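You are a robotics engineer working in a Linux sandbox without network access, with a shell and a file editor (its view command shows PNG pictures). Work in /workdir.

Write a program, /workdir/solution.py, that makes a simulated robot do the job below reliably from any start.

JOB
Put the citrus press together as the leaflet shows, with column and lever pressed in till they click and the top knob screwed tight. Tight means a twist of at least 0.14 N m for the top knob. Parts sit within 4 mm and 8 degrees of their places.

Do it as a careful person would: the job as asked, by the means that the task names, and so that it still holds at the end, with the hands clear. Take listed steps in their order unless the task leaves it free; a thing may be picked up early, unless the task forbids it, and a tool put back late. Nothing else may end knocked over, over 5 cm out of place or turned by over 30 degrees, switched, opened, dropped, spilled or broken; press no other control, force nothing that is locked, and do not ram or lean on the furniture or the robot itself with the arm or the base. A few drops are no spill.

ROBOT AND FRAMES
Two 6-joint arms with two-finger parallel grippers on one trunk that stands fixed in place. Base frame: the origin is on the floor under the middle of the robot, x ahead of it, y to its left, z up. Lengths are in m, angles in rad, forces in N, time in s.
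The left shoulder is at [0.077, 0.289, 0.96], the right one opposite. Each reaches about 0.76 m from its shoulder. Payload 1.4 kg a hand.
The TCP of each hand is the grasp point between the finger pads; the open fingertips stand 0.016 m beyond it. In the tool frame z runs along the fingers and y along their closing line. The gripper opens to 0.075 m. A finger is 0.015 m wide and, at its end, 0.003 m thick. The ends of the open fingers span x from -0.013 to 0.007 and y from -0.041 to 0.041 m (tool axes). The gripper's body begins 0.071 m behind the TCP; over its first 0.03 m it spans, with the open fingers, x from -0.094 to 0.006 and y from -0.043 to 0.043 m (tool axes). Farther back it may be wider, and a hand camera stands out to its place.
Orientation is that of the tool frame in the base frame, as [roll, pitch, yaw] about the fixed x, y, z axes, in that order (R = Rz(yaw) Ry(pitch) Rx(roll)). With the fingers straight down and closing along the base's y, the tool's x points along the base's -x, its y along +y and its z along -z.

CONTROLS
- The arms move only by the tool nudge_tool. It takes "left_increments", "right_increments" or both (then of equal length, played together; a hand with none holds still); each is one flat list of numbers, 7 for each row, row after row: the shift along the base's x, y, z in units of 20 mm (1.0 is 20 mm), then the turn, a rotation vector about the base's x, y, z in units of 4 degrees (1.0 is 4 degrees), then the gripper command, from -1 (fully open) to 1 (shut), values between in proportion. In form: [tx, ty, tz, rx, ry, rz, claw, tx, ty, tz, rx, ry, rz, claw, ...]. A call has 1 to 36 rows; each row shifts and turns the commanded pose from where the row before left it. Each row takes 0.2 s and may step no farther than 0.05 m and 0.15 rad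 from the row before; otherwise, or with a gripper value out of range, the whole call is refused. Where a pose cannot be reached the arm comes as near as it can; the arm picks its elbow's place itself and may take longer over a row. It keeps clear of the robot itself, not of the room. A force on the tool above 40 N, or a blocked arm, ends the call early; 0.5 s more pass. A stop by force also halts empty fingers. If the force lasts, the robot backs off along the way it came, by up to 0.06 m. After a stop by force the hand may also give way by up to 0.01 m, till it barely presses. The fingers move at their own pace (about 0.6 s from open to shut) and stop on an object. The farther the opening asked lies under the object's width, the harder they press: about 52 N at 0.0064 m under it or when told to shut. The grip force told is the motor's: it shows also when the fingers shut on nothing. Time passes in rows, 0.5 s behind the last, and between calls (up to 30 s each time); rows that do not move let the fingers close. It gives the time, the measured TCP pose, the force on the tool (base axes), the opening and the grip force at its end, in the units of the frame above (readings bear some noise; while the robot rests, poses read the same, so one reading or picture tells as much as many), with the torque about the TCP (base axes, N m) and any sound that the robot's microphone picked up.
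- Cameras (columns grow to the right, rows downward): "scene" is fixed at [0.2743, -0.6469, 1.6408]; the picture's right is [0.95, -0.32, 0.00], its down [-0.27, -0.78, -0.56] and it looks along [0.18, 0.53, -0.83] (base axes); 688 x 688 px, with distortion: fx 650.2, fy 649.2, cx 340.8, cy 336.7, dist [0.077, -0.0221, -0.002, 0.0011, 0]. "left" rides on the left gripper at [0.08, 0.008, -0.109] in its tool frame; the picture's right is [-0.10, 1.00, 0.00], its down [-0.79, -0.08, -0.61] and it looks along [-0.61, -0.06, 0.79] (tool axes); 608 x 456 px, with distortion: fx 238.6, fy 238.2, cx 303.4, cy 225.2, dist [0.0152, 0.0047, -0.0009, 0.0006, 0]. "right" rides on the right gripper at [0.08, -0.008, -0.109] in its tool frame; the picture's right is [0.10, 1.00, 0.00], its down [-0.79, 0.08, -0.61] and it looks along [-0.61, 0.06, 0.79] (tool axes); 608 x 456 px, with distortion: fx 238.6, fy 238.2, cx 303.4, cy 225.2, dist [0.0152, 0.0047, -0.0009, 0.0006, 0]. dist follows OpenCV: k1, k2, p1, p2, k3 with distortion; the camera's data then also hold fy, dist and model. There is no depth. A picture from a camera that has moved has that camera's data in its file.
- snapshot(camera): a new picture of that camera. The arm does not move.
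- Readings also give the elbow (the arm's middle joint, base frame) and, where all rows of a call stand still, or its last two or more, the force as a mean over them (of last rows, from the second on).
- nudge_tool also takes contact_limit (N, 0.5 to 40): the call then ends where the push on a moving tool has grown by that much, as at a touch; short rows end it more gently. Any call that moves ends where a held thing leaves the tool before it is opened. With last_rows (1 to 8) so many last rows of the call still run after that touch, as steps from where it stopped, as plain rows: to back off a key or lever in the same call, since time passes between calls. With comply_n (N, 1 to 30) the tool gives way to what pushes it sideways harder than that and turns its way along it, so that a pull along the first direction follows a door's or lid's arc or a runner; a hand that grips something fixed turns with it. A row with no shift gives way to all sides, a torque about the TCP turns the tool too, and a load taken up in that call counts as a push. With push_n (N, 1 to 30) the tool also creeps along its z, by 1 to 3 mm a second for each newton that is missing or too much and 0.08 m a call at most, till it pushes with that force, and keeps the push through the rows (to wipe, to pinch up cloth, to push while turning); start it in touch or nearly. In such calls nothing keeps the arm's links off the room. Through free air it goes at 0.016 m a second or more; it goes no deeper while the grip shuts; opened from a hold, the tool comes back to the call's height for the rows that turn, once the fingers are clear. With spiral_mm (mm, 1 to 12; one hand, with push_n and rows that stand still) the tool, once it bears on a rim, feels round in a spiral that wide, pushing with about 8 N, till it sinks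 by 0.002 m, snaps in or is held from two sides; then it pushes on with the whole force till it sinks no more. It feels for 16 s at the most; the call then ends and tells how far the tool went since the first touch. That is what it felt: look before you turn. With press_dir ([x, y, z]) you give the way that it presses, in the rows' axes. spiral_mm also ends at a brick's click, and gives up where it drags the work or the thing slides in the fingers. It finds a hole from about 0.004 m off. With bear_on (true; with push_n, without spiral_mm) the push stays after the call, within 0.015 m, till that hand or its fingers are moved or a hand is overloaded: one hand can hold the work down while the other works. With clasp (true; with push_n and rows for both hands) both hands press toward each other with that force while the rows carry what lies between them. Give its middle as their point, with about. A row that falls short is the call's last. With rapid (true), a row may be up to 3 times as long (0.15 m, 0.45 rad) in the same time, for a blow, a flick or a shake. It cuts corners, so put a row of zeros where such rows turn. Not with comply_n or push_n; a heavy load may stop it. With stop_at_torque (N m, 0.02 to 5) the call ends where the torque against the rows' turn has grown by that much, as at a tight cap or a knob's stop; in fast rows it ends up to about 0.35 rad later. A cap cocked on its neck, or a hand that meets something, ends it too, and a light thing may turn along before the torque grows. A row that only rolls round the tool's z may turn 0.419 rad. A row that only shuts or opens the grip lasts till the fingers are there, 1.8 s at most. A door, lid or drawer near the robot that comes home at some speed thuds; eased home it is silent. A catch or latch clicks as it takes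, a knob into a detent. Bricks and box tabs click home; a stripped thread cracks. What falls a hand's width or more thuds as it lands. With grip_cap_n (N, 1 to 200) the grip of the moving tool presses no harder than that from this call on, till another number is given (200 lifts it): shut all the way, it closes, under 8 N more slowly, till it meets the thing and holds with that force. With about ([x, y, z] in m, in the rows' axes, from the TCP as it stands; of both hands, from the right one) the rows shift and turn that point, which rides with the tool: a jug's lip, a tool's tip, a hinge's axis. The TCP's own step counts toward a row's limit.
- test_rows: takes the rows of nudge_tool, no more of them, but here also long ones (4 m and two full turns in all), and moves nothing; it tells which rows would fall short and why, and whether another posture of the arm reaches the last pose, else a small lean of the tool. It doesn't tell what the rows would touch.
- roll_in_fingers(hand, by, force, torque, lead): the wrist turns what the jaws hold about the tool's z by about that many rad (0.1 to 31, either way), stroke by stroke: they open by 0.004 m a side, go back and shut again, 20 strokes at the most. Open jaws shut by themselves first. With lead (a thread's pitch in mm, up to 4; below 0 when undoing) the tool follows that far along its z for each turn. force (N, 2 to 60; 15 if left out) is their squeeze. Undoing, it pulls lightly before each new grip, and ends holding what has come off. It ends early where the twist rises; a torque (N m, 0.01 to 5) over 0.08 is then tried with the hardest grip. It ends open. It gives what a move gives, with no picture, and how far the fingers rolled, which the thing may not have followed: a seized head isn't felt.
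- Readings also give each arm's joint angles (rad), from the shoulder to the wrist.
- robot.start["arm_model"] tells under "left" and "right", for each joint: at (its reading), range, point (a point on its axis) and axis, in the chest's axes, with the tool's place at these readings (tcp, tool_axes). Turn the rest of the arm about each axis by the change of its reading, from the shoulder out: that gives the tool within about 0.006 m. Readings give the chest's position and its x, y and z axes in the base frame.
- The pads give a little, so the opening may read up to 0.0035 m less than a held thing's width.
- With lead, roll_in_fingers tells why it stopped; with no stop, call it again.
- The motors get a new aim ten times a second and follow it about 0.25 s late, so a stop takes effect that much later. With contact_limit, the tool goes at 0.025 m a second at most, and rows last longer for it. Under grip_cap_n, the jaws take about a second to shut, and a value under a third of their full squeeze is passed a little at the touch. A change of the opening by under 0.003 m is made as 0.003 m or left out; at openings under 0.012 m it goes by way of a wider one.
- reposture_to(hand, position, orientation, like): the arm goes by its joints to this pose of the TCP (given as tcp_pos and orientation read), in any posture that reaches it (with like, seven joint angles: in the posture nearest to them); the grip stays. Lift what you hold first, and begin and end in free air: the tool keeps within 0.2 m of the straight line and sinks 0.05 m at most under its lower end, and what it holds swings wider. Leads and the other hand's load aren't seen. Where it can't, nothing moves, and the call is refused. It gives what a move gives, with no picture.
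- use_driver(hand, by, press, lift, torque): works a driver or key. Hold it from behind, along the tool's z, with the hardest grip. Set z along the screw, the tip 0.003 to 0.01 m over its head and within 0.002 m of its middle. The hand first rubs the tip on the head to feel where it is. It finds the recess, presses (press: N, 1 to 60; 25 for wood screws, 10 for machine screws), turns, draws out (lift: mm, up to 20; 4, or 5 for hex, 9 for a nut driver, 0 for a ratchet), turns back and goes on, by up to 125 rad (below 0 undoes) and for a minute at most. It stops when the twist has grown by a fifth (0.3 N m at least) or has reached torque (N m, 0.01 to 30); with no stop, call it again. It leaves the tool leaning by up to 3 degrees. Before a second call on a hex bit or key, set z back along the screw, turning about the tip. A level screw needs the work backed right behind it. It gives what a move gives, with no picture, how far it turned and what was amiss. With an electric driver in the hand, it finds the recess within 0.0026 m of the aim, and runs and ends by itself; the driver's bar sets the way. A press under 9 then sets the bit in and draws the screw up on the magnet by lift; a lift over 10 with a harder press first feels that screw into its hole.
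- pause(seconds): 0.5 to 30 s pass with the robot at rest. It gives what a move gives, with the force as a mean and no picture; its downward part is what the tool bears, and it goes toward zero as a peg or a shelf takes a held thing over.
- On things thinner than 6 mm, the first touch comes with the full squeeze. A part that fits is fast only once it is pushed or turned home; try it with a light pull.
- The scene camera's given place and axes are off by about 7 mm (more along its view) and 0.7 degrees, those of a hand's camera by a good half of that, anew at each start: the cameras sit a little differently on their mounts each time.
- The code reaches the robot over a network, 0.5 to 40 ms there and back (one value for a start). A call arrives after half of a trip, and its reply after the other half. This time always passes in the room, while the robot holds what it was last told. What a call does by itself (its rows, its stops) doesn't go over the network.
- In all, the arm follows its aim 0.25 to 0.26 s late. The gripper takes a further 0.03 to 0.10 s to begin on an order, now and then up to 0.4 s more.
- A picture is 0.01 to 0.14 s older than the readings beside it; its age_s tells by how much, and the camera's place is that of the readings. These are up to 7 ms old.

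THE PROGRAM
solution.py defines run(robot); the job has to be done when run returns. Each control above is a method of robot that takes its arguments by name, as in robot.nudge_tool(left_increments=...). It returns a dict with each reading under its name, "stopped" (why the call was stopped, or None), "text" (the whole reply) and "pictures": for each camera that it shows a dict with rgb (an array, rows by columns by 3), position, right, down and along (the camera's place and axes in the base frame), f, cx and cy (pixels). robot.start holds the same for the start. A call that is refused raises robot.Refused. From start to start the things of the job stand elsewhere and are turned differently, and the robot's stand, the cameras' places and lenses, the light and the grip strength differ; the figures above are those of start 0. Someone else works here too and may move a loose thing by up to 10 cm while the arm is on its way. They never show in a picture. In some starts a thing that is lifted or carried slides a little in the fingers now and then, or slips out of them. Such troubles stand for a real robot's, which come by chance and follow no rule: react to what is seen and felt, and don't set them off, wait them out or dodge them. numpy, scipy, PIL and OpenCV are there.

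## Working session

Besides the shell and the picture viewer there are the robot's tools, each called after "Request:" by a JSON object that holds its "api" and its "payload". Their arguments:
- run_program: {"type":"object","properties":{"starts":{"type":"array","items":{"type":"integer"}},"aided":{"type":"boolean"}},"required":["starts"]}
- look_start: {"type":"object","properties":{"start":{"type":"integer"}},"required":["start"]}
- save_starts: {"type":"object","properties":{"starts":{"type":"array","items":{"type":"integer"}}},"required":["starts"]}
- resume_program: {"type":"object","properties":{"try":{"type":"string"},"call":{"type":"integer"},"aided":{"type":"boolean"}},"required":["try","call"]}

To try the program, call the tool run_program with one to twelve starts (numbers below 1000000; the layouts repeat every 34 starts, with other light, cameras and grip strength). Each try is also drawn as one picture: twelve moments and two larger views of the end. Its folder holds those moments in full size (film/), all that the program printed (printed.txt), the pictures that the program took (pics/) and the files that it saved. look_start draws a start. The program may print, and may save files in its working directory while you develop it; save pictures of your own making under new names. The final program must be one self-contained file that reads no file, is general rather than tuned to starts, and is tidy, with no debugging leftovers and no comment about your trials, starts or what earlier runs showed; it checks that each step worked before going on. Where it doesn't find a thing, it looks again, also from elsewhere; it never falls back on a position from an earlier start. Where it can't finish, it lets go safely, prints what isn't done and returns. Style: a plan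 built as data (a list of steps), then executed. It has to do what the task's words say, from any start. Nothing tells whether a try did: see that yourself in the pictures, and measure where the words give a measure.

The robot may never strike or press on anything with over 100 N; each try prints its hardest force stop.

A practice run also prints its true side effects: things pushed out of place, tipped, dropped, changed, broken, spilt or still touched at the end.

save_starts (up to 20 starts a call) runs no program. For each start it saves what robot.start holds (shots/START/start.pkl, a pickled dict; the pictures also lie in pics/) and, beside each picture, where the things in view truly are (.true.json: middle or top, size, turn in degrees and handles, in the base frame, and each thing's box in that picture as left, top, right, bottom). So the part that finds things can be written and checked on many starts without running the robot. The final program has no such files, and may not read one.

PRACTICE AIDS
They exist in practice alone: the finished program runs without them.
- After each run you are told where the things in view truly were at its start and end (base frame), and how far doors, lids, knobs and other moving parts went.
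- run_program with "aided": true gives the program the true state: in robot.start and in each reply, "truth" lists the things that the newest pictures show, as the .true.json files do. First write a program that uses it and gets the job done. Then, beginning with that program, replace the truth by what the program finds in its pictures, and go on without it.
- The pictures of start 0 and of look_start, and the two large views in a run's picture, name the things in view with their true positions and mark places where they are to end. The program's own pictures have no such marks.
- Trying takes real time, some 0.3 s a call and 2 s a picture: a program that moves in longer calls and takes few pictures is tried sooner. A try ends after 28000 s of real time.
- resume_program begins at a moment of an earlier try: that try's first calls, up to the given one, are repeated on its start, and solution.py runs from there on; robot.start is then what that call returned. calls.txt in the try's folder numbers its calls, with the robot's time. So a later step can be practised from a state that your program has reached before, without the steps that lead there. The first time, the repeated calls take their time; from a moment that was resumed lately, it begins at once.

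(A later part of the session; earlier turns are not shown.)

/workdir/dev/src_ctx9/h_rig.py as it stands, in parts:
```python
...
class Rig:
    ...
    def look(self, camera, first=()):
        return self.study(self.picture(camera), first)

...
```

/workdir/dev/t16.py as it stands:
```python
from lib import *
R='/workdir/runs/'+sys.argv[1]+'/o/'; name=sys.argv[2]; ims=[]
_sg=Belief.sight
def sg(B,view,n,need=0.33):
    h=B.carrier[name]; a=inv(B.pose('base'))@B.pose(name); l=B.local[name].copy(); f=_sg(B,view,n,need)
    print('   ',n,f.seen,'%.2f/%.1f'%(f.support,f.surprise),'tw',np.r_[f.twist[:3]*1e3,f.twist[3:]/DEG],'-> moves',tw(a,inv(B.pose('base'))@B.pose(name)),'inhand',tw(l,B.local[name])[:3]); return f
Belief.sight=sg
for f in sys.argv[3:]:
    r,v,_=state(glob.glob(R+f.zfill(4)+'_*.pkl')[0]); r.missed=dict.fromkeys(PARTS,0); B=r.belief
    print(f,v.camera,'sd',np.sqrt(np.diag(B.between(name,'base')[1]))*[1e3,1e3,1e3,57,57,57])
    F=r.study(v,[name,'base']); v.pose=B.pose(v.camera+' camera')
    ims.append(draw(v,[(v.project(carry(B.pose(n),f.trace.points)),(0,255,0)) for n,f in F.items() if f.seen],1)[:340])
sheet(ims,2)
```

Request:
{"api": "run_program", "payload": {"starts": [18,19,20,22,23,24,25,26]}}

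```text
start 18: the program ran to its end; ended at 1076 s after 591 calls; force stops 0; side effects: none; picture: runs/044_start18/film.png
truly, at the start (base frame, m): press base middle [0.359, -0.059, 0.762], turned 94.0 degrees; juice cup middle [0.542, 0.034, 0.766], turned -165.0 degrees; square spacer middle [0.501, -0.046, 0.76], turned -51.0 degrees; ring arm middle [0.455, 0.196, 0.753], turned 40.0 degrees; juice funnel middle [0.494, -0.211, 0.761], turned 57.0 degrees; strainer cone middle [0.284, -0.408, 0.76], turned 21.0 degrees; return spring middle [0.672, 0.156, 0.764], turned 106.0 degrees; press head middle [0.44, -0.438, 0.762], turned -61.0 degrees; rubber buffer middle [0.596, -0.059, 0.748], turned -129.0 degrees; square column middle [0.294, 0.165, 0.75], turned 78.0 degrees; top knob middle [0.385, 0.075, 0.752], turned -144.0 degrees; press lever middle [0.576, -0.37, 0.751], turned 162.0 degrees
truly, at the end (base frame, m): press base middle [0.359, -0.058, 0.762], turned 94.0 degrees; juice cup middle [0.383, -0.056, 0.784], turned 139.0 degrees; square spacer middle [0.304, -0.063, 0.805], turned 4.0 degrees; ring arm middle [0.355, -0.06, 0.837], turned 94.0 degrees; juice funnel middle [0.383, -0.058, 0.837], turned 71.0 degrees; strainer cone middle [0.384, -0.057, 0.866], turned 113.0 degrees; return spring middle [0.304, -0.062, 0.876], turned 32.0 degrees; press head middle [0.35, -0.052, 0.922], turned 94.0 degrees; rubber buffer middle [0.304, -0.063, 0.953], turned -176.0 degrees; square column middle [0.304, -0.062, 0.866], turned -86.0 degrees; top knob middle [0.304, -0.062, 0.974], turned -166.0 degrees; press lever middle [0.303, -0.025, 0.983], turned 17.0 degrees
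base: not found: base, column, cup, spacer, ring arm, funnel, strainer, spring, head, buffer, knob, lever, leaflet

start 19: the program ran to its end; ended at 1426 s after 753 calls; force stops 0; side effects: none; picture: runs/044_start19/film.png
truly, at the start (base frame, m): press base middle [0.346, -0.137, 0.762], turned -91.0 degrees; juice cup middle [0.516, -0.209, 0.766], turned 11.0 degrees; square spacer middle [0.517, 0.217, 0.76], turned -57.0 degrees; ring arm middle [0.407, 0.114, 0.753], turned 86.0 degrees; juice funnel middle [0.214, -0.313, 0.761], turned -88.0 degrees; strainer cone middle [0.213, -0.415, 0.76], turned -10.0 degrees; return spring middle [0.474, 0.015, 0.764], turned -11.0 degrees; press head middle [0.367, -0.4, 0.762], turned -6.0 degrees; rubber buffer middle [0.493, -0.074, 0.748], turned -66.0 degrees; square column middle [0.222, 0.11, 0.75], turned 95.0 degrees; top knob middle [0.377, 0.009, 0.752], turned 57.0 degrees; press lever middle [0.46, -0.417, 0.751], turned -168.0 degrees; press leaflet middle [0.696, -0.107, 0.873], turned -91.0 degrees
truly, at the end (base frame, m): press base middle [0.346, -0.137, 0.762], turned -91.0 degrees; juice cup middle [0.32, -0.137, 0.784], turned 82.0 degrees; square spacer middle [0.401, -0.137, 0.805], turned -90.0 degrees; ring arm middle [0.35, -0.137, 0.837], turned -91.0 degrees; juice funnel middle [0.321, -0.137, 0.837], turned -62.0 degrees; strainer cone middle [0.321, -0.136, 0.866], turned 155.0 degrees; return spring middle [0.474, 0.015, 0.764], turned -11.0 degrees; press head middle [0.367, -0.4, 0.762], turned -6.0 degrees; rubber buffer middle [0.493, -0.074, 0.748], turned -66.0 degrees; square column middle [0.401, -0.138, 0.866], turned -91.0 degrees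; top knob middle [0.377, 0.009, 0.752], turned 57.0 degrees; press lever middle [0.46, -0.417, 0.751], turned -168.0 degrees; mint bottle middle [0.44, 0.655, 0.81], turned -55.0 degrees
cup: stopped in row 7 (right hand): the held thing left the tool; the commanded pose is now the measured one
cup: the cup slipped out of the fingers
ring arm: the ring arm slipped out of the fingers
strainer: the strainer is not on its seat
strainer: not found: strainer
strainer: not found: strainer
strainer: not found: strainer
strainer: not found: strainer
strainer: not found: strainer
strainer: not found: strainer
strainer: not found: strainer
Stopped: the strainer gives too much trouble. Not mounted: strainer, spring, head, buffer, knob, lever.

start 20: the program ran to its end; ended at 1029 s after 565 calls; force stops 0; side effects: none; picture: runs/044_start20/film.png
truly, at the start (base frame, m): press base middle [0.425, -0.227, 0.762], turned -90.0 degrees; juice cup middle [0.353, -0.363, 0.766], turned 22.0 degrees; square spacer middle [0.406, -0.125, 0.76], turned 78.0 degrees; ring arm middle [0.54, 0.145, 0.753], turned 99.0 degrees; juice funnel middle [0.248, -0.275, 0.761], turned -10.0 degrees; strainer cone middle [0.264, -0.542, 0.76], turned 176.0 degrees; return spring middle [0.554, -0.11, 0.764], turned 12.0 degrees; press head middle [0.413, -0.596, 0.762], turned 24.0 degrees; rubber buffer middle [0.571, -0.2, 0.748], turned -53.0 degrees; square column middle [0.25, -0.047, 0.75], turned 100.0 degrees; top knob middle [0.353, -0.01, 0.752], turned 178.0 degrees; press lever middle [0.525, -0.404, 0.751], turned -166.0 degrees
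truly, at the end (base frame, m): press base middle [0.425, -0.227, 0.762], turned -90.0 degrees; juice cup middle [0.398, -0.227, 0.784], turned 41.0 degrees; square spacer middle [0.48, -0.227, 0.805], turned 89.0 degrees; ring arm middle [0.428, -0.226, 0.838], turned -91.0 degrees; juice funnel middle [0.399, -0.226, 0.837], turned -10.0 degrees; strainer cone middle [0.399, -0.226, 0.866], turned -110.0 degrees; return spring middle [0.48, -0.227, 0.876], turned 2.0 degrees; press head middle [0.433, -0.234, 0.922], turned -91.0 degrees; rubber buffer middle [0.48, -0.227, 0.953], turned -1.0 degrees; square column middle [0.48, -0.227, 0.866], turned -91.0 degrees; top knob middle [0.479, -0.227, 0.974], turned 146.0 degrees; press lever middle [0.477, -0.265, 0.983], turned -8.0 degrees; mint bottle middle [0.49, 0.555, 0.81], turned -55.0 degrees

start 22: the program ran to its end; ended at 961 s after 556 calls; force stops 0; side effects: none; picture: runs/044_start22/film.png
truly, at the start (base frame, m): press base middle [0.43, -0.07, 0.762], turned -90.0 degrees; juice cup middle [0.365, -0.219, 0.766], turned -90.0 degrees; square spacer middle [0.238, 0.096, 0.76], turned -121.0 degrees; ring arm middle [0.506, 0.166, 0.753], turned -3.0 degrees; juice funnel middle [0.26, -0.116, 0.761], turned 106.0 degrees; strainer cone middle [0.312, -0.323, 0.76], turned -145.0 degrees; return spring middle [0.544, -0.213, 0.764], turned 116.0 degrees; press head middle [0.417, -0.454, 0.762], turned 78.0 degrees; rubber buffer middle [0.379, 0.101, 0.748], turned -26.0 degrees; square column middle [0.294, 0.127, 0.75], turned 86.0 degrees; top knob middle [0.47, -0.182, 0.752], turned -50.0 degrees; press lever middle [0.478, -0.299, 0.751], turned -175.0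 degrees
truly, at the end (base frame, m): press base middle [0.43, -0.07, 0.762], turned -90.0 degrees; juice cup middle [0.405, -0.069, 0.784], turned -71.0 degrees; square spacer middle [0.485, -0.07, 0.805], turned 0.0 degrees; ring arm middle [0.434, -0.069, 0.837], turned -91.0 degrees; juice funnel middle [0.406, -0.069, 0.837], turned 113.0 degrees; strainer cone middle [0.406, -0.07, 0.866], turned -130.0 degrees; return spring middle [0.485, -0.07, 0.876], turned 99.0 degrees; press head middle [0.438, -0.077, 0.922], turned -90.0 degrees; rubber buffer middle [0.485, -0.07, 0.954], turned -90.0 degrees; square column middle [0.485, -0.07, 0.866], turned 0.0 degrees; top knob middle [0.485, -0.07, 0.974], turned -55.0 degrees; press lever middle [0.483, -0.109, 0.983], turned 44.0 degrees

start 23: the program ran to its end; ended at 984 s after 514 calls; force stops 0; side effects: none; picture: runs/044_start23/film.png
truly, at the start (base frame, m): press base middle [0.43, -0.183, 0.762], turned -95.0 degrees; juice cup middle [0.386, -0.572, 0.766], turned -38.0 degrees; square spacer middle [0.573, -0.127, 0.76], turned 83.0 degrees; ring arm middle [0.392, 0.046, 0.753], turned 87.0 degrees; juice funnel middle [0.319, -0.363, 0.761], turned -108.0 degrees; strainer cone middle [0.454, -0.355, 0.76], turned 86.0 degrees; return spring middle [0.513, 0.019, 0.764], turned -73.0 degrees; press head middle [0.244, -0.189, 0.762], turned -19.0 degrees; rubber buffer middle [0.574, 0.093, 0.748], turned -55.0 degrees; square column middle [0.279, 0.052, 0.75], turned 85.0 degrees; top knob middle [0.567, -0.275, 0.752], turned -94.0 degrees; press lever middle [0.561, -0.397, 0.751], turned -166.0 degrees; press leaflet middle [0.731, -0.232, 0.873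], turned -88.0 degrees
truly, at the end (base frame, m): press base middle [0.43, -0.183, 0.762], turned -95.0 degrees; juice cup middle [0.403, -0.18, 0.784], turned 31.0 degrees; square spacer middle [0.485, -0.187, 0.805], turned 86.0 degrees; ring arm middle [0.433, -0.184, 0.837], turned -94.0 degrees; juice funnel middle [0.404, -0.182, 0.837], turned -57.0 degrees; strainer cone middle [0.405, -0.182, 0.866], turned 83.0 degrees; return spring middle [0.484, -0.188, 0.876], turned -117.0 degrees; press head middle [0.437, -0.192, 0.922], turned -94.0 degrees; rubber buffer middle [0.484, -0.187, 0.953], turned -94.0 degrees; square column middle [0.484, -0.188, 0.866], turned -4.0 degrees; top knob middle [0.484, -0.188, 0.974], turned -84.0 degrees; press lever middle [0.48, -0.226, 0.983], turned 41.0 degrees; mint bottle middle [0.49, 0.605, 0.81], turned -55.0 degrees

start 24: the program ran to its end; ended at 1068 s after 595 calls; force stops 0; side effects: none; picture: runs/044_start24/film.png
truly, at the start (base frame, m): press base middle [0.435, -0.16, 0.762], turned -70.0 degrees; juice cup middle [0.527, -0.34, 0.766], turned 134.0 degrees; square spacer middle [0.588, -0.16, 0.76], turned 68.0 degrees; ring arm middle [0.443, 0.189, 0.753], turned -126.0 degrees; juice funnel middle [0.302, -0.349, 0.761], turned -16.0 degrees; strainer cone middle [0.267, -0.489, 0.76], turned 44.0 degrees; return spring middle [0.517, 0.036, 0.764], turned 87.0 degrees; press head middle [0.425, -0.562, 0.762], turned 34.0 degrees; rubber buffer middle [0.579, -0.002, 0.748], turned 125.0 degrees; square column middle [0.255, 0.041, 0.75], turned 73.0 degrees; top knob middle [0.634, -0.508, 0.752], turned -90.0 degrees; press lever middle [0.409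, -0.347, 0.751], turned -177.0 degrees
truly, at the end (base frame, m): press base middle [0.435, -0.16, 0.762], turned -70.0 degrees; juice cup middle [0.41, -0.169, 0.784], turned 153.0 degrees; square spacer middle [0.487, -0.142, 0.805], turned 19.0 degrees; ring arm middle [0.439, -0.159, 0.838], turned -71.0 degrees; juice funnel middle [0.41, -0.168, 0.837], turned -9.0 degrees; strainer cone middle [0.411, -0.168, 0.866], turned 139.0 degrees; return spring middle [0.486, -0.142, 0.876], turned 64.0 degrees; press head middle [0.445, -0.164, 0.922], turned -70.0 degrees; rubber buffer middle [0.487, -0.142, 0.953], turned 110.0 degrees; square column middle [0.487, -0.142, 0.866], turned -70.0 degrees; top knob middle [0.487, -0.142, 0.974], turned -50.0 degrees; press lever middle [0.498, -0.178, 0.983], turned 16.0 degrees
spring: the spring is not on its seat

start 25: the program ran to its end; ended at 1079 s after 604 calls; force stops 0; side effects: none; picture: runs/044_start25/film.png
truly, at the start (base frame, m): press base middle [0.405, -0.028, 0.762], turned -78.0 degrees; juice cup middle [0.235, 0.02, 0.766], turned 165.0 degrees; square spacer middle [0.566, -0.063, 0.76], turned -66.0 degrees; ring arm middle [0.506, 0.358, 0.753], turned 123.0 degrees; juice funnel middle [0.28, -0.265, 0.761], turned -168.0 degrees; strainer cone middle [0.269, -0.381, 0.76], turned 10.0 degrees; return spring middle [0.414, -0.189, 0.764], turned 95.0 degrees; press head middle [0.402, -0.337, 0.762], turned 1.0 degrees; rubber buffer middle [0.494, 0.144, 0.748], turned 64.0 degrees; square column middle [0.277, 0.251, 0.75], turned 111.0 degrees; top knob middle [0.377, 0.134, 0.752], turned 46.0 degrees; press lever middle [0.557, -0.3, 0.751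], turned -167.0 degrees
truly, at the end (base frame, m): press base middle [0.405, -0.028, 0.762], turned -78.0 degrees; juice cup middle [0.38, -0.034, 0.784], turned 112.0 degrees; square spacer middle [0.459, -0.017, 0.805], turned -77.0 degrees; ring arm middle [0.409, -0.027, 0.837], turned -78.0 degrees; juice funnel middle [0.38, -0.034, 0.837], turned -142.0 degrees; strainer cone middle [0.379, -0.035, 0.866], turned 130.0 degrees; return spring middle [0.459, -0.016, 0.876], turned 89.0 degrees; press head middle [0.415, -0.034, 0.922], turned -78.0 degrees; rubber buffer middle [0.459, -0.017, 0.954], turned 12.0 degrees; square column middle [0.459, -0.017, 0.866], turned -78.0 degrees; top knob middle [0.459, -0.017, 0.974], turned 12.0 degrees; press lever middle [0.466, -0.055, 0.983], turned 64.0 degrees
ring arm: the ring arm jams
ring arm: the ring arm jams

start 26: the program ran to its end; ended at 975 s after 539 calls; force stops 0; side effects: none; picture: runs/044_start26/film.png
truly, at the start (base frame, m): press base middle [0.388, -0.151, 0.762], turned -96.0 degrees; juice cup middle [0.262, -0.444, 0.766], turned -175.0 degrees; square spacer middle [0.37, -0.033, 0.76], turned -89.0 degrees; ring arm middle [0.386, 0.088, 0.753], turned 65.0 degrees; juice funnel middle [0.344, -0.312, 0.761], turned -15.0 degrees; strainer cone middle [0.63, -0.455, 0.76], turned 86.0 degrees; return spring middle [0.506, 0.0, 0.764], turned 79.0 degrees; press head middle [0.364, -0.5, 0.762], turned 10.0 degrees; rubber buffer middle [0.523, 0.138, 0.748], turned 114.0 degrees; square column middle [0.257, 0.057, 0.75], turned 86.0 degrees; top knob middle [0.605, -0.143, 0.752], turned -72.0 degrees; press lever middle [0.509, -0.406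, 0.751], turned -166.0 degrees
truly, at the end (base frame, m): press base middle [0.388, -0.15, 0.762], turned -95.0 degrees; juice cup middle [0.361, -0.148, 0.784], turned -42.0 degrees; square spacer middle [0.443, -0.155, 0.805], turned -95.0 degrees; ring arm middle [0.392, -0.151, 0.838], turned -95.0 degrees; juice funnel middle [0.362, -0.149, 0.837], turned 26.0 degrees; strainer cone middle [0.362, -0.15, 0.866], turned 114.0 degrees; return spring middle [0.443, -0.156, 0.876], turned 52.0 degrees; press head middle [0.395, -0.159, 0.922], turned -95.0 degrees; rubber buffer middle [0.443, -0.155, 0.953], turned 85.0 degrees; square column middle [0.442, -0.155, 0.866], turned -95.0 degrees; top knob middle [0.442, -0.155, 0.974], turned -75.0 degrees; press lever middle [0.438, -0.194, 0.983], turned -20.0 degrees; mint bottle middle [0.49, 0.605, 0.81], turned -55.0 degrees
```

```bash
cd /workdir; sort -n /tmp/mem.txt | tail -1; pkill -f "sleep 20"; dev/sm 044 | cut -c1-150 | uniq -f3; W=170 dev/lg 044_start19 "===== strainer" 45
```

```text
2241
== 044_start18 1075.8 END cpu 145 wall 1574 calls 591 MB 509
 101.2 SNAG not found: base, column, cup, spacer, ring arm, funnel, strainer, spring, head, buffer, knob, lever, leaflet
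 963.0 REPLY 524 {'stopped': 'stopped in row 23 (right hand): the held thing left the tool; the commanded pose is now the measured
 979.5 REPLY 533 {'stopped': 'stopped in row 31 (right hand): the held thing left the tool; the commanded pose is now the measured
 999.5 REPLY 542 {'stopped': 'stopped in row 28 (right hand): the held thing left the tool; the commanded pose is now the measured
== 044_start19 1426.0 END cpu 259 wall 1587 calls 753 MB 501
 171.3 REPLY 81 {'stopped': 'stopped in row 7 (right hand): the held thing left the tool; the commanded pose is now the measured o
 177.7 SNAG stopped in row 7 (right hand): the held thing left the tool; the commanded pose is now the measured one
 224.8 REPLY 104 {'stopped': 'stopped in row 5 (left hand): the held thing left the tool; the commanded pose is now the measured o
 228.6 SNAG the cup slipped out of the fingers
 412.7 REPLY 212 {'stopped': 'stopped in row 5 (right hand): the held thing left the tool; the commanded pose is now the measured 
 414.9 SNAG the ring arm slipped out of the fingers
 600.2 SNAG the strainer is not on its seat
 745.8 SNAG not found: strainer
1418.6 STOPPED the strainer gives too much trouble
== 044_start20 1028.9 END cpu 138 wall 1576 calls 565 MB 494
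== 044_start22  961.0 END cpu 120 wall 1628 calls 556 MB 500
== 044_start23  983.7 END cpu 123 wall 1458 calls 514 MB 487
== 044_start24 1068.4 END cpu 129 wall 1651 calls 595 MB 470
 479.1 SNAG the spring is not on its seat
== 044_start25 1078.5 END cpu 137 wall 1695 calls 604 MB 499
 320.4 SNAG the ring arm jams
== 044_start26  974.7 END cpu 129 wall 1514 calls 539 MB 513
 878.9 REPLY 475 {'stopped': 'stopped in row 24 (right hand): the held thing left the tool; the commanded pose is now the measured
 547.4 ===== strainer
 547.4 look 294 scene lea:0.60/0.7 bas:0.70/0.2 hea:0.60/0.1 str:0.61/0.1 rin:0.58/0.2 col:0.50/0.2 lev:0.79/0.1 fun:0.55/0.2 cup:0.52/0.1 spr!:0.33/0.0 buf:0.72/0.1
 547.4 best strainer right skew 0 cost 2.6 final True w 49 at [ 0. -2. 26.] pick (-46, -30) place (119, -30) [ 322.9 -143.3] calls 0
 561.5 look 298 right hea:0.74/1.0 bas:0.80/1.9 str:0.72/0.4 lev:0.64/0.5
 562.9 settle True [-1.6 1.1 0.2 0.4 0.3 0.3] bias [ 1.6 -0.7 4.6 6.9 0. -1. ] calls 0
 562.9 look 300 right hea:0.70/1.2 str:0.70/0.4 bas:0.68/0.7 lev:0.61/0.7
 565.8 settle True [-1.2 0.9 0.2 0.2 0.2 -0. ] bias [-0. -0.8 -0.2 4.9 0.4 -0.6] calls 2
 568.9 look 306 right hea:0.72/1.3 bas:0.81/1.1 str:0.64/1.2 lev:0.65/0.6
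 568.9 take strainer opening 46.0 inhand [ 0. 0.5 1.4 2.2 -0.2 -0.1] F [ 0.9 -0.2 -1.5] dz 3.9 calls 12
 568.9 best strainer right skew 0 cost 1.1 final True w 49 at [ 0. -1.5 27.4] pick (-46, -30) place (119, -32) [ 322.8 -143.2] calls 0
 584.0 look 309 right lea:0.94/1.0 bas:0.70/1.3 rin:0.62/0.4 col:0.56/0.9 str:0.65/0.3 hea:0.60/1.6 spr:0.45/1.2 buf:0.81/0.7
 585.6 look 311 right bas:0.75/0.7 lea:0.82/1.0 col:0.62/1.0 rin:0.61/0.5 fun:0.81/0.9 str:0.60/0.5 hea:0.57/0.7 spr:0.50/0.5 buf:0.81/0.7
 592.0 watch True [119.8 184.4 -7.7] calls 1
 592.0 look 313 left lea:0.73/2.7 rin:0.77/1.1 fun:0.86/0.7 col:0.69/0.5 hea:0.57/0.5 spa:0.77/0.8 str:0.65/1.7 cup:0.70/2.2 lev:0.63/0.4
 593.2 settle True [ 0.2 -0.8 -0.9 -0. 0.2 0.1] bias [ 0.6 -0.2 2.4 0.1 -3.7 -0.6] calls 1
 594.2 z 11 off [-0.3 -1.1 12.7 -0.1 0.1 0.2] F [-0.8 -0.6 1. ] push 0
 595.1 z 6 off [-2.6 0.9 6.9 0.2 0.8 -0.2] F [-0.9 -2.2 -0.5] push 2
 596.1 z 6 off [-0.8 0.9 1.8 0.4 0.5 -0.3] F [1. 1.3 1.6] push 3
 597.1 z 0 off [-0.2 0.1 1.2 0.1 -0.2 -0.3] F [-0.4 -0.6 4.6] push 4
 600.2 look 322 right lea:0.88/2.0 bas:0.73/1.1 rin:0.58/1.1 fun:0.66/0.6 col:0.61/1.3 hea:0.63/2.7 str:0.54/2.0 buf:0.82/0.6 spr:0.59/0.4 lev!:0.26/0.2
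 600.2 look 323 left lea:0.74/1.4 rin:0.77/0.6 fun:0.72/1.0 str:0.78/3.2 col:0.68/0.4 hea:0.60/0.1 spa:0.77/0.7 cup:0.77/1.2 lev:0.63/0.4
 600.2 z 0 off [-12.4 -21.4 2.8 -1.7 -1.7 2.3] F 
 600.2 SNAG the strainer is not on its seat
 745.8 SNAG not found: strainer
 752.8 look 395 scene lea:0.55/0.5 bas:0.71/0.2 hea:0.61/0.1 rin:0.62/0.2 fun:0.44/0.2 cup:0.57/0.1 col!:0.32/0.1 spr!:0.26/0.1 lev:0.84/0.1 buf:0.72/0.1
 861.0 SNAG not found: strainer
 867.7 look 455 scene lea:0.56/0.6 bas:0.71/0.2 hea:0.61/0.1 rin:0.63/0.2 fun:0.45/0.2 cup:0.60/0.1 col:0.34/0.1 lev:0.79/0.1 spr!:0.27/0.1 buf:0.73/0.1
 970.8 SNAG not found: strainer
 977.5 look 515 scene lea:0.54/0.5 bas:0.71/0.1 hea:0.61/0.1 rin:0.61/0.1 cup:0.57/0.1 col!:0.18/0.0 fun:0.49/0.2 buf:0.70/0.1 lev:0.57/0.1 spr!:0.29/0.0
1084.9 SNAG not found: strainer
1091.7 look 575 scene lea:0.62/0.8 bas:0.72/0.2 hea:0.60/0.1 rin:0.62/0.2 fun:0.46/0.2 cup:0.57/0.1 col!:0.24/0.1 lev:0.82/0.1 spr!:0.27/0.1 buf:0.67/0.1
1198.7 SNAG not found: strainer
1205.7 look 635 scene lea:0.65/0.7 hea:0.61/0.1 bas:0.70/0.1 lev:0.80/0.1 cup:0.51/0.0 fun:0.54/0.2
1310.3 SNAG not found: strainer
1316.7 look 695 scene lea:0.54/0.6 bas:0.71/0.1 hea:0.61/0.1 rin:0.63/0.1 fun:0.46/0.1 cup:0.58/0.1 col:0.37/0.1 lev:0.81/0.1 spr!:0.27/0.1 buf:0.67/0.1
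1418.6 SNAG not found: strainer
1418.6 STOPPED the strainer gives too much trouble
1426.0 END wall 1587 calls 753 MB 501
```

```bash
cd /workdir; head -30 runs/044_start18/log.txt | cut -c1-150; cat dev/t17.py; ls runs/044_start18/pics | grep png | head -30 | tr '\n' ' '
```

```text
 101.2 SNAG not found: base, column, cup, spacer, ring arm, funnel, strainer, spring, head, buffer, knob, lever, leaflet
 138.3 admit leaflet [ 740.5 -186.6  872.5] up [0. 0. 1.] cpu 0.0 calls 0
 138.3 admit ring arm [450.7 196.9 753.5] up [0. 0. 1.] cpu 0.0 calls 0
 138.3 admit knob [381.2  76.7 752. ] up [0. 0. 1.] cpu 0.0 calls 0
 138.3 admit strainer [ 281.6 -402.5  761. ] up [0. 0. 1.] cpu 0.0 calls 0
 138.3 admit spacer [496.9 -46.3 760. ] up [0. 0. 1.] cpu 0.0 calls 0
 138.3 admit buffer [592.9 -58.2 748. ] up [0. 0. 1.] cpu 0.0 calls 0
 138.3 admit lever [ 570.6 -365.   750.9] up [1. 0. 0.] cpu 0.0 calls 0
 138.3 admit head [ 436.1 -437.4  762.5] up [0. 0. 1.] cpu 0.0 calls 0
 138.3 admit column [290.5 165.  750. ] up [1. 0. 0.] cpu 0.0 calls 0
 138.3 admit cup [538.3  33.1 766. ] up [0. 0. 1.] cpu 0.0 calls 0
 138.3 admit funnel [ 490.8 -210.8  761. ] up [0. 0. 1.] cpu 0.0 calls 0
 138.3 admit spring [667.4 156.7 763.8] up [0. 0. 1.] cpu 0.0 calls 0
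 174.0  look 82 left lea:0.72/2.6 bas:0.69/3.2 col:0.63/1.5 rin:0.74/2.4 kno:0.57/0.6 fun:0.63/1.8 spa:0.81/0.5 spr!:0.30/0.3 lev:0.48/0.9
 177.4  look 84 left bas:0.75/2.3 rin:0.82/0.6 lea:0.72/1.6 col:0.63/0.9 spr:0.35/0.3 kno:0.54/0.4 fun:0.67/0.4 spa:0.85/0.1
 177.4 stud [ 2.1 10.7] [ 678148.5 1467798.6]
 177.4 search done cpu 39.8 calls 24
 179.7  look 86 left lea:0.76/1.5 bas:0.68/1.5 cup:0.62/0.8 kno:0.41/0.7 spa:0.72/0.7 fun:0.64/1.3 str:0.56/1.1 hea:0.74/0.5 buf:0.77/0.5 lev:0.50/0.3
 185.0  look 88 left bas:0.65/1.8 fun:0.69/2.4 hea:0.58/1.4 col:0.65/1.2 kno:0.43/0.2 str:0.60/0.2
 195.1  look 91 right lea:0.83/0.9 bas:0.63/2.4 hea:0.59/1.0 fun:0.53/1.0 rin:0.74/1.6 lev:0.62/0.6 kno:0.54/0.5 cup:0.63/0.3 col!:0.32/0.7 spa:0.82/0
 201.5  look 93 right bas:0.62/1.4 cup:0.64/1.1 rin:0.81/0.8 kno:0.62/0.5 col:0.49/0.4 spa:0.87/0.7
 203.0 CHECKPOINT survey base 94
 203.0 ===== column
 203.0  look 95 scene lea:0.60/3.2 bas:0.73/0.7 hea:0.62/0.4 fun:0.65/0.1 str:0.85/0.5 spa:0.71/0.1 lev:0.65/0.4 spr:0.35/0.2 cup:0.73/0.1 col:0.47/0.
 203.0 best column left skew 0 cost 0.9 final True w 20 at [ -0.  17. 112.] pick (-102, -35) place (-86, 55) [300.5 -62.3] cpu 0.6 calls 0
 219.6  look 99 left rin:0.82/1.0 bas:0.72/0.8 col:0.65/0.3 kno:0.39/0.2
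 221.2 settle True [-0.5  0.6  0.9  0.1  0.1 -0.3] bias [0. 0. 0. 0. 0. 0.] cpu 0.0 calls 0
 221.2  look 101 left rin:0.80/0.8 bas:0.64/0.8 col:0.69/0.3 kno:0.35/0.4
 222.7 settle True [-0.4  0.7  1.2  0.4  0.2  0. ] bias [0. 0. 0. 0. 0. 0.] cpu 0.0 calls 0
 225.1  look 105 left rin:0.80/2.6 bas:0.69/1.7 kno:0.39/0.3 col:0.78/0.4
from lib import *
# t17 part run:look ...  -> zoomed raw + overlay
name=sys.argv[1]; ims=[]
for a in sys.argv[2:]:
    run,f=a.split(':'); r,v,_=state(glob.glob(f'/workdir/runs/{run}/o/{f.zfill(4)}_*.pkl')[0]); B=r.belief; r.missed=dict.fromkeys(PARTS,0)
    F=r.study(v,[name]); v.pose=B.pose(v.camera+' camera'); T=B.pose(name); c=v.project(carry(T,(0,-0.03,0.02))); h=110
    crop=(c[0]-h,c[1]-h,c[0]+h,c[1]+h); u=v.project(carry(T,F[name].trace.points))
    ims+= [draw(v,[],2,crop),draw(v,[(u,(0,255,0))],2,crop)]
sheet(ims,4)
000_left.png 000_right.png 000_scene.png 003_scene.png 005_left.png 007_left.png 010_left.png 012_left.png 016_right.png 018_right.png 021_right.png 023_right.png 026_scene.png 028_left.png 031_left.png 033_left.png 036_left.png 040_right.png 042_right.png 045_right.png 047_right.png 050_scene.png 052_left.png 054_left.png 057_left.png 059_left.png 063_right.png 066_right.png 069_right.png 071_right.png 
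```

```bash
cd /workdir; cat > dev/ov <<'E'
#!/usr/bin/env python3
# ov RUN look... -> v/a.png (overlays)
import sys,glob,cv2,numpy as np
ims=[cv2.imread(glob.glob(f'/workdir/runs/{sys.argv[1]}/o/{int(n):04d}_*.jpg')[0]) for n in sys.argv[2:]]
ims=[cv2.resize(i if i.shape[0]<700 else i[250:1100],(780,360) if i.shape[0]<700 else (583,360),interpolation=cv2.INTER_AREA) for i in ims]
ims=[np.pad(i,((0,0),(0,780-i.shape[1]),(0,0))) for i in ims]
if len(ims)%2: ims.append(ims[0]*0)
cv2.imwrite('/workdir/v/a.png',np.vstack([np.hstack(ims[i:i+2]) for i in range(0,len(ims),2)]))
E
chmod +x dev/ov; sed -i '1s|.*|#!/usr/bin/env python|' dev/ov; dev/ov 044_start19 311 313 322 323; awk '$1>=316 && $1<=325' runs/044_start19/moves.txt | cut -c1-170; cd dev; python t16.py 044_start19 strainer 322 323 2>&1 | cut -c1-200; ./ov 044_start19 311 313 322 323
```

```text
316 316 r 2 [ 0.983  0.449  1.889  1.049 -0.509 -0.941] dq [ 2.   3.1 -2.8 -3.1 -2.1  3.2] F [-0.9 -2.2 -0.5 -0.   0.   0. ] op 46.0 
317 317 r 2 [ 0.979  0.46   1.896  1.025 -0.511 -0.942] dq [-0.8  7.9  4.3 -8.2  2.  -1.6] F [1.  1.3 1.6 0.1 0.  0. ] op 46.0 
318 318 r 2 [ 0.981  0.461  1.903  1.017 -0.52  -0.935] dq [ -1.1  21.9   8.7 -26.6  22.5  -8.1] F [-0.4 -0.6  4.6  0.1 -0.1  0. ] op 46.0 
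319 319 r 1 [ 0.982  0.46   1.903  1.02  -0.527 -0.936] dq [-1.5  6.  -1.  -1.1 -7.3 -0.4] F [-1.2 -0.7 -0.5  0.   0.   0. ] op 46.0 
320 320 r 1 [ 0.982  0.459  1.907  1.015 -0.529 -0.935] dq [-1.4  6.7 -5.1  3.4 -5.1 -1.4] F [-0.8  1.9 -0.5 -0.   0.1 -0. ] op 63.0 
321 321 r 4 [ 0.973  0.364  1.787  1.234 -0.531 -0.943] dq [ 1.9 -7.6 -2.2  2.3 -8.3 -1.6] F [-0.7  0.3 -1.4  0.1  0.   0. ] op 63.0 
322 right sd [2.11 2.17 3.03 1.32 1.32 1.55]
    leaflet 106 0.88/2.0 tw [ 1.19 -2.6   1.71  0.28 -0.22 -0.56] -> moves [ 0.16 -0.16  0.01 -0.04 -0.03  0.61] inhand [-0.16 -0.16  0.01]
    base 138 0.73/1.1 tw [-0.33 -1.18  0.25 -0.15 -0.03 -0.08] -> moves [-0.64  0.42 -0.08 -0.01  0.01  0.09] inhand [ 0.42  0.62 -0.08]
    ring arm 87 0.58/1.1 tw [ 0.33 -0.12 -0.03 -0.01  0.07 -0.08] -> moves [ 0.11 -0.25 -0.01  0.02  0.01  0.08] inhand [-0.26 -0.11  0.  ]
    funnel 310 0.66/0.6 tw [-0.11  0.04  0.24  0.    0.04 -0.1 ] -> moves [-0.    0.03 -0.03  0.    0.01  0.01] inhand [ 0.03  0.   -0.03]
    column 245 0.61/1.3 tw [ 0.04 -0.    0.13  0.09  0.07  0.  ] -> moves [-0.13 -0.09 -0.03  0.02 -0.01  0.01] inhand [-0.07  0.11 -0.03]
    head 230 0.63/2.7 tw [ 1.5   0.11 -0.29  0.07 -0.06  0.33] -> moves [-0.25  0.05 -0.   -0.02 -0.01 -0.37] inhand [0.03 0.28 0.  ]
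    cup 0 0.00/0.0 tw [0. 0. 0. 0. 0. 0.] -> moves [0. 0. 0. 0. 0. 0.] inhand [0. 0. 0.]
    spacer 0 0.00/0.0 tw [0. 0. 0. 0. 0. 0.] -> moves [0. 0. 0. 0. 0. 0.] inhand [0. 0. 0.]
    strainer 170 0.54/2.0 tw [ 0.26 -1.03  3.43 -1.66 -1.19 -0.53] -> moves [ 1.03  0.28  3.41  1.22 -1.64 -0.53] inhand [ 0.27 -1.03  3.41]
    buffer 95 0.82/0.6 tw [-0.   -0.13 -0.15 -0.03  0.01 -0.02] -> moves [-0.02 -0.02  0.07  0.01  0.01  0.02] inhand [-0.01  0.03  0.07]
    spring 108 0.59/0.4 tw [-0.05  0.06  0.1   0.01  0.   -0.02] -> moves [ 0.    0.02 -0.05 -0.   -0.01 -0.01] inhand [ 0.02 -0.01 -0.06]
    lever 21 0.26/0.2 tw [ 0.07  0.01  0.    0.01 -0.08  0.  ] -> moves [0. 0. 0. 0. 0. 0.] inhand [0. 0. 0.]
323 left sd [0.28 0.29 1.07 0.92 0.97 1.37]
    leaflet 132 0.74/1.4 tw [-0.07  0.18  0.11 -0.06  0.01  0.03] -> moves [ 0.    0.   -0.01 -0.    0.01 -0.  ] inhand [ 0.01 -0.01 -0.01]
    ring arm 232 0.77/0.6 tw [ 0.03 -0.05  0.    0.04  0.    0.02] -> moves [-0. -0.  0. -0. -0.  0.] inhand [-0. -0.  0.]
    funnel 91 0.72/1.0 tw [-0.06  0.24  0.04  0.05  0.01 -0.  ] -> moves [-0.01 -0.01  0.01 -0.   -0.   -0.  ] inhand [-0.01  0.01  0.01]
    strainer 43 0.78/3.2 tw [-12.56 -21.02  -1.69  -0.22  -0.32   2.72] -> moves [ 21.23 -12.15  -1.68   0.32  -0.21   2.71] inhand [-12.56 -21.    -1.66]
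    column 182 0.68/0.4 tw [ 0.   -0.03 -0.02  0.01  0.01 -0.  ] -> moves [-0.01 -0.04  0.    0.01 -0.   -0.01] inhand [-0.03  0.01  0.  ]
    head 49 0.60/0.1 tw [ 0.02  0.01 -0.03  0.01 -0.    0.01] -> moves [-0.01  0.01  0.   -0.   -0.    0.01] inhand [0.01 0.01 0.01]
    spacer 52 0.77/0.7 tw [-0.08 -0.02  0.06  0.07  0.15 -0.32] -> moves [ 0.   -0.01 -0.01  0.   -0.   -0.02] inhand [-0.01 -0.   -0.01]
    cup 163 0.77/1.2 tw [ 0.02 -0.09 -0.02 -0.14  0.03  0.09] -> moves [ 0.   -0.01  0.01  0.    0.02  0.03] inhand [-0.01  0.01  0.01]
    lever 48 0.63/0.4 tw [ 0.05  0.03 -0.03  0.01  0.04  0.02] -> moves [-0.01  0.    0.   -0.   -0.    0.  ] inhand [-0.    0.02  0.  ]
```

View /workdir/v/a.png

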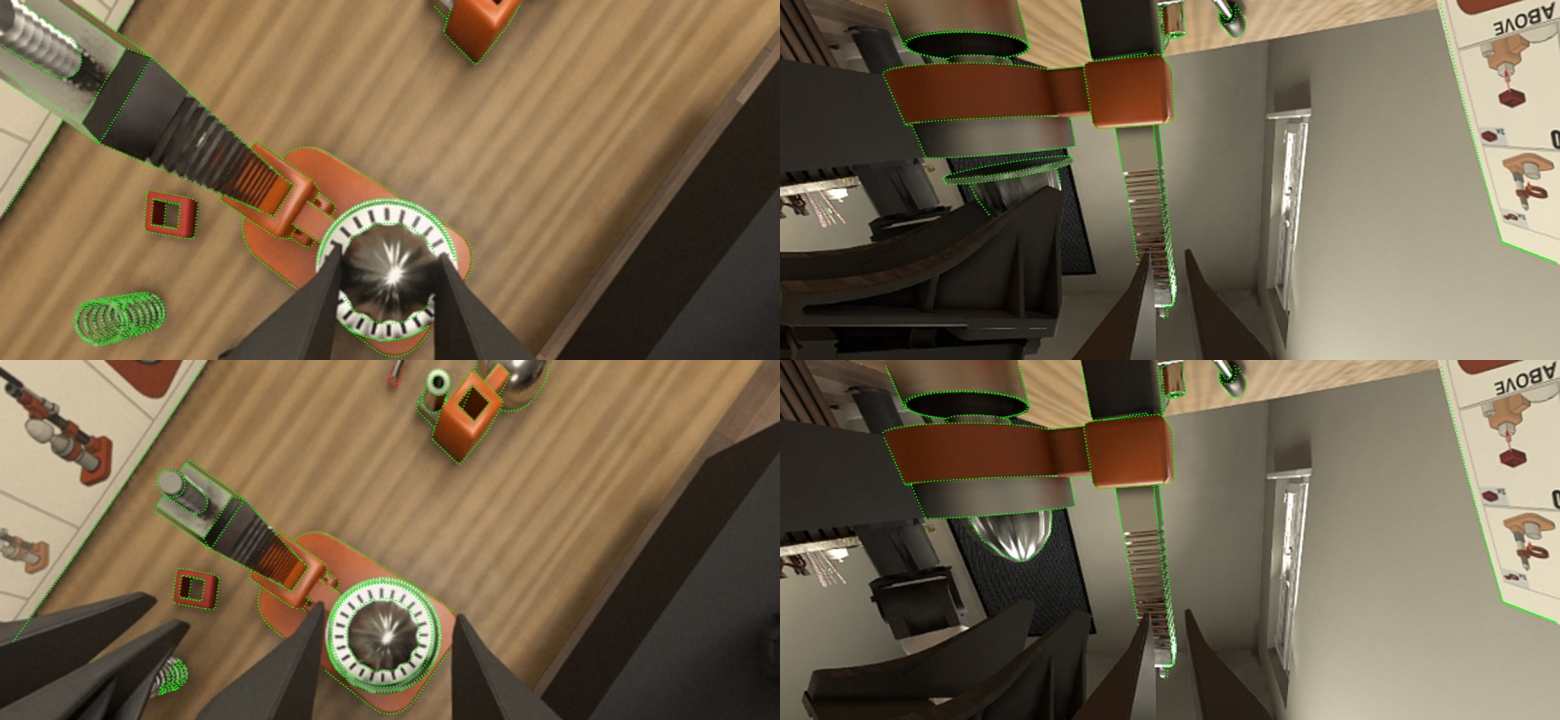

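```bash
cd /workdir; cat runs/044_start18/pics/005_left.json | cut -c1-600; head -24 runs/044_start18/moves.txt | cut -c1-110; head -26 runs/044_start18/calls.txt | tr '\n' ';'; python -c "
import cv2,numpy as np
R='runs/044_start18/pics/'
ims=[cv2.resize(cv2.imread(R+n+'.png'),(400,300),interpolation=cv2.INTER_AREA) for n in '003_scene 005_left 007_left 010_left 012_left 016_right 018_right 021_right 023_right'.split()]
cv2.imwrite('v/a.png',np.vstack([np.hstack(ims[i:i+3]) for i in (0,3,6)]))"
```

```text
{"position": [0.1705, 0.2974, 1.1208], "right": [0.2002, 0.9796, 0.015], "down": [0.6538, -0.145, 0.7427], "along": [0.7297, -0.1389, -0.6695], "f": 238.6, "cx": 303.4, "cy": 225.2, "fy": 238.2, "dist": [0.0152, 0.0047, -0.0009, 0.0006, 0], "model": "radial", "age_s": 0.136}
1 1 l 10 [ 0.353 -0.451  1.897  1.401  0.003  0.   ] dq [-0.5 -3.6  5.1  2.9  1.   3.1] F [ 1.5 -0.1  0.9  0. 
2 2 r 7 [-0.348 -0.449  1.895  1.401  0.003  0.004] dq [ 0.7 -6.   7.2  3.2  1.2 -0.7] F [-0.1  0.4  1.2  0.  
4 4 l 7 [-0.097 -0.22   1.815  1.368 -0.003  0.007] dq [-3.4  5.5 -7.9 -2.8 -3.1  4.7] F [-1.7  0.9 -1.2 -0.  
6 6 l 8 [-0.148  0.032  1.801  0.772 -0.007  0.002] dq [-1.6 10.7 -8.4 -3.5 -0.4  2.6] F [-1.4  0.8  0.7  0.  
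8 8 l 9 [-0.59   0.428  1.304  0.871  0.002  0.003] dq [-0.4  8.9 -8.7  4.6  0.5  3.3] F [-2.2  1.1 -1.5 -0.  
10 10 l 7 [-0.835  0.35   1.41   1.201  0.037 -0.228] dq [-4.5 -3.3  0.4  3.2  8.2 -6.8] F [ 2.6 -1.3  1.4 -0.
12 12 l 15 [ 0.355 -0.454  1.904  1.392 -0.006  0.009] dq [-2.4 -1.2 -2.1 11.6  1.8 -5.4] F [ 0.7  0.   0.3  0
13 13 r 9 [ 0.255 -0.185  1.751  1.392  0.008 -0.025] dq [ 4.6  3.6 -1.8 -2.4 -0.   0.7] F [ 0.1 -0.8  0.1  0.
15 15 r 8 [ 0.08   0.01   1.797  0.802  0.011 -0.012] dq [-2.9  0.6  6.6 -9.1  0.8  2. ] F [-0.3 -0.5 -0.2  0.
17 17 r 9 [-0.417  0.17   1.622  0.824  0.008 -0.011] dq [ 0.8  0.7  2.1 -6.9 -5.6  2.5] F [-2.3  1.3 -0.7  0.
19 19 r 8 [-0.636  0.006  1.58   1.375 -0.003 -0.018] dq [ -4.4  -1.3 -10.2   4.6   1.9  -2.8] F [-2.2  2.3 -2
21 21 r 6 [-0.352 -0.446  1.897  1.398  0.    -0.002] dq [ 4.7 -8.9  5.1  6.2  3.   5.1] F [ 0.6 -1.   0.3  0.
23 23 l 14 [-0.021 -0.098  1.931  1.179 -0.123  0.736] dq [-5.5  2.1 -4.6 -3.4  0.9 -2.8] F [-1.3 -0.5  0.4  0
25 25 l 9 [ 0.127  0.151  1.987  0.423 -0.435  0.587] dq [ 4.7  4.4 -2.7  4.2 -7.5 -0.4] F [-3.  -0.1 -0.6  0.
27 27 l 17 [-0.806  0.499  1.515  0.523  0.403 -0.531] dq [-3.3  3.4 -3.3  5.4  2.9 -0.8] F [ 0.2  0.9  0.4  0
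29 29 l 10 [-0.896  0.456  1.259  1.344  0.161 -1.159] dq [-1.  -2.6 -9.   9.6 -4.4 -4.5] F [-0.1  1.  -0.7  0
31 31 l 17 [ 0.343 -0.454  1.904  1.397  0.004 -0.01 ] dq [ 9.9 -0.7 -1.8  7.  -9.  13.1] F [ 1.2 -0.6  0.2  0
32 32 r 10 [ 0.285  0.039  2.01   0.948 -0.104  0.654] dq [ 5.4 -0.   9.9 -9.  -8.2  5.7] F [ 0.  -0.5  1.2  0
34 34 r 7 [ 0.19   0.199  1.758  0.669 -0.154  0.27 ] dq [-4.3  5.7 -9.6  1.3 -4.6 -2.4] F [-0.7 -0.1 -1.3  0.
36 36 r 32 [-0.621  0.55   1.259  1.328  0.176  1.524] dq [-0.3  6.8 -5.   5.4 -5.9  5.6] F [-1.3  1.4 -0.1 -0
38 38 r 7 [-0.878  0.757  1.152  1.234  0.172  1.483] dq [-3.5  0.7  5.6 -6.8 -1.5 -0.8] F [-3.7  3.1 -1.   0.
40 40 r 24 [-0.345 -0.445  1.893  1.401 -0.004  0.007] dq [ -2.7  -9.5   9.3   2.7  -0.6 -11. ] F [-0.4 -0.2  
42 42 l 8 [-0.186 -0.102  1.93   1.183  0.118 -0.721] dq [-0.5  1.9  0.2 -6.9  3.1 -6.7] F [ 0.1  0.7 -0.4 -0.
44 44 l 9 [-0.246  0.237  1.73   0.658  0.158 -0.271] dq [-2.3  5.4 -2.9 -4.3  0.9  2.5] F [-2.   0.7 -0.3 -0.
1 3.0 s nudge_tool;2 4.9 s nudge_tool;3 4.9 s snapshot;4 6.9 s nudge_tool;5 6.9 s snapshot;6 9.0 s nudge_tool;7 9.0 s snapshot;8 11.4 s nudge_tool;9 11.4 s snapshot;10 13.4 s nudge_tool;11 13.4 s snapshot;12 16.9 s nudge_tool;13 19.3 s nudge_tool;14 19.3 s snapshot;15 21.5 s nudge_tool;16 21.5 s snapshot;17 23.8 s nudge_tool;18 23.8 s snapshot;19 26.0 s nudge_tool;20 26.0 s snapshot;21 32.0 s nudge_tool;22 32.0 s snapshot;23 35.4 s nudge_tool;24 35.4 s snapshot;25 37.8 s nudge_tool;26 37.8 s snapshot;
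```

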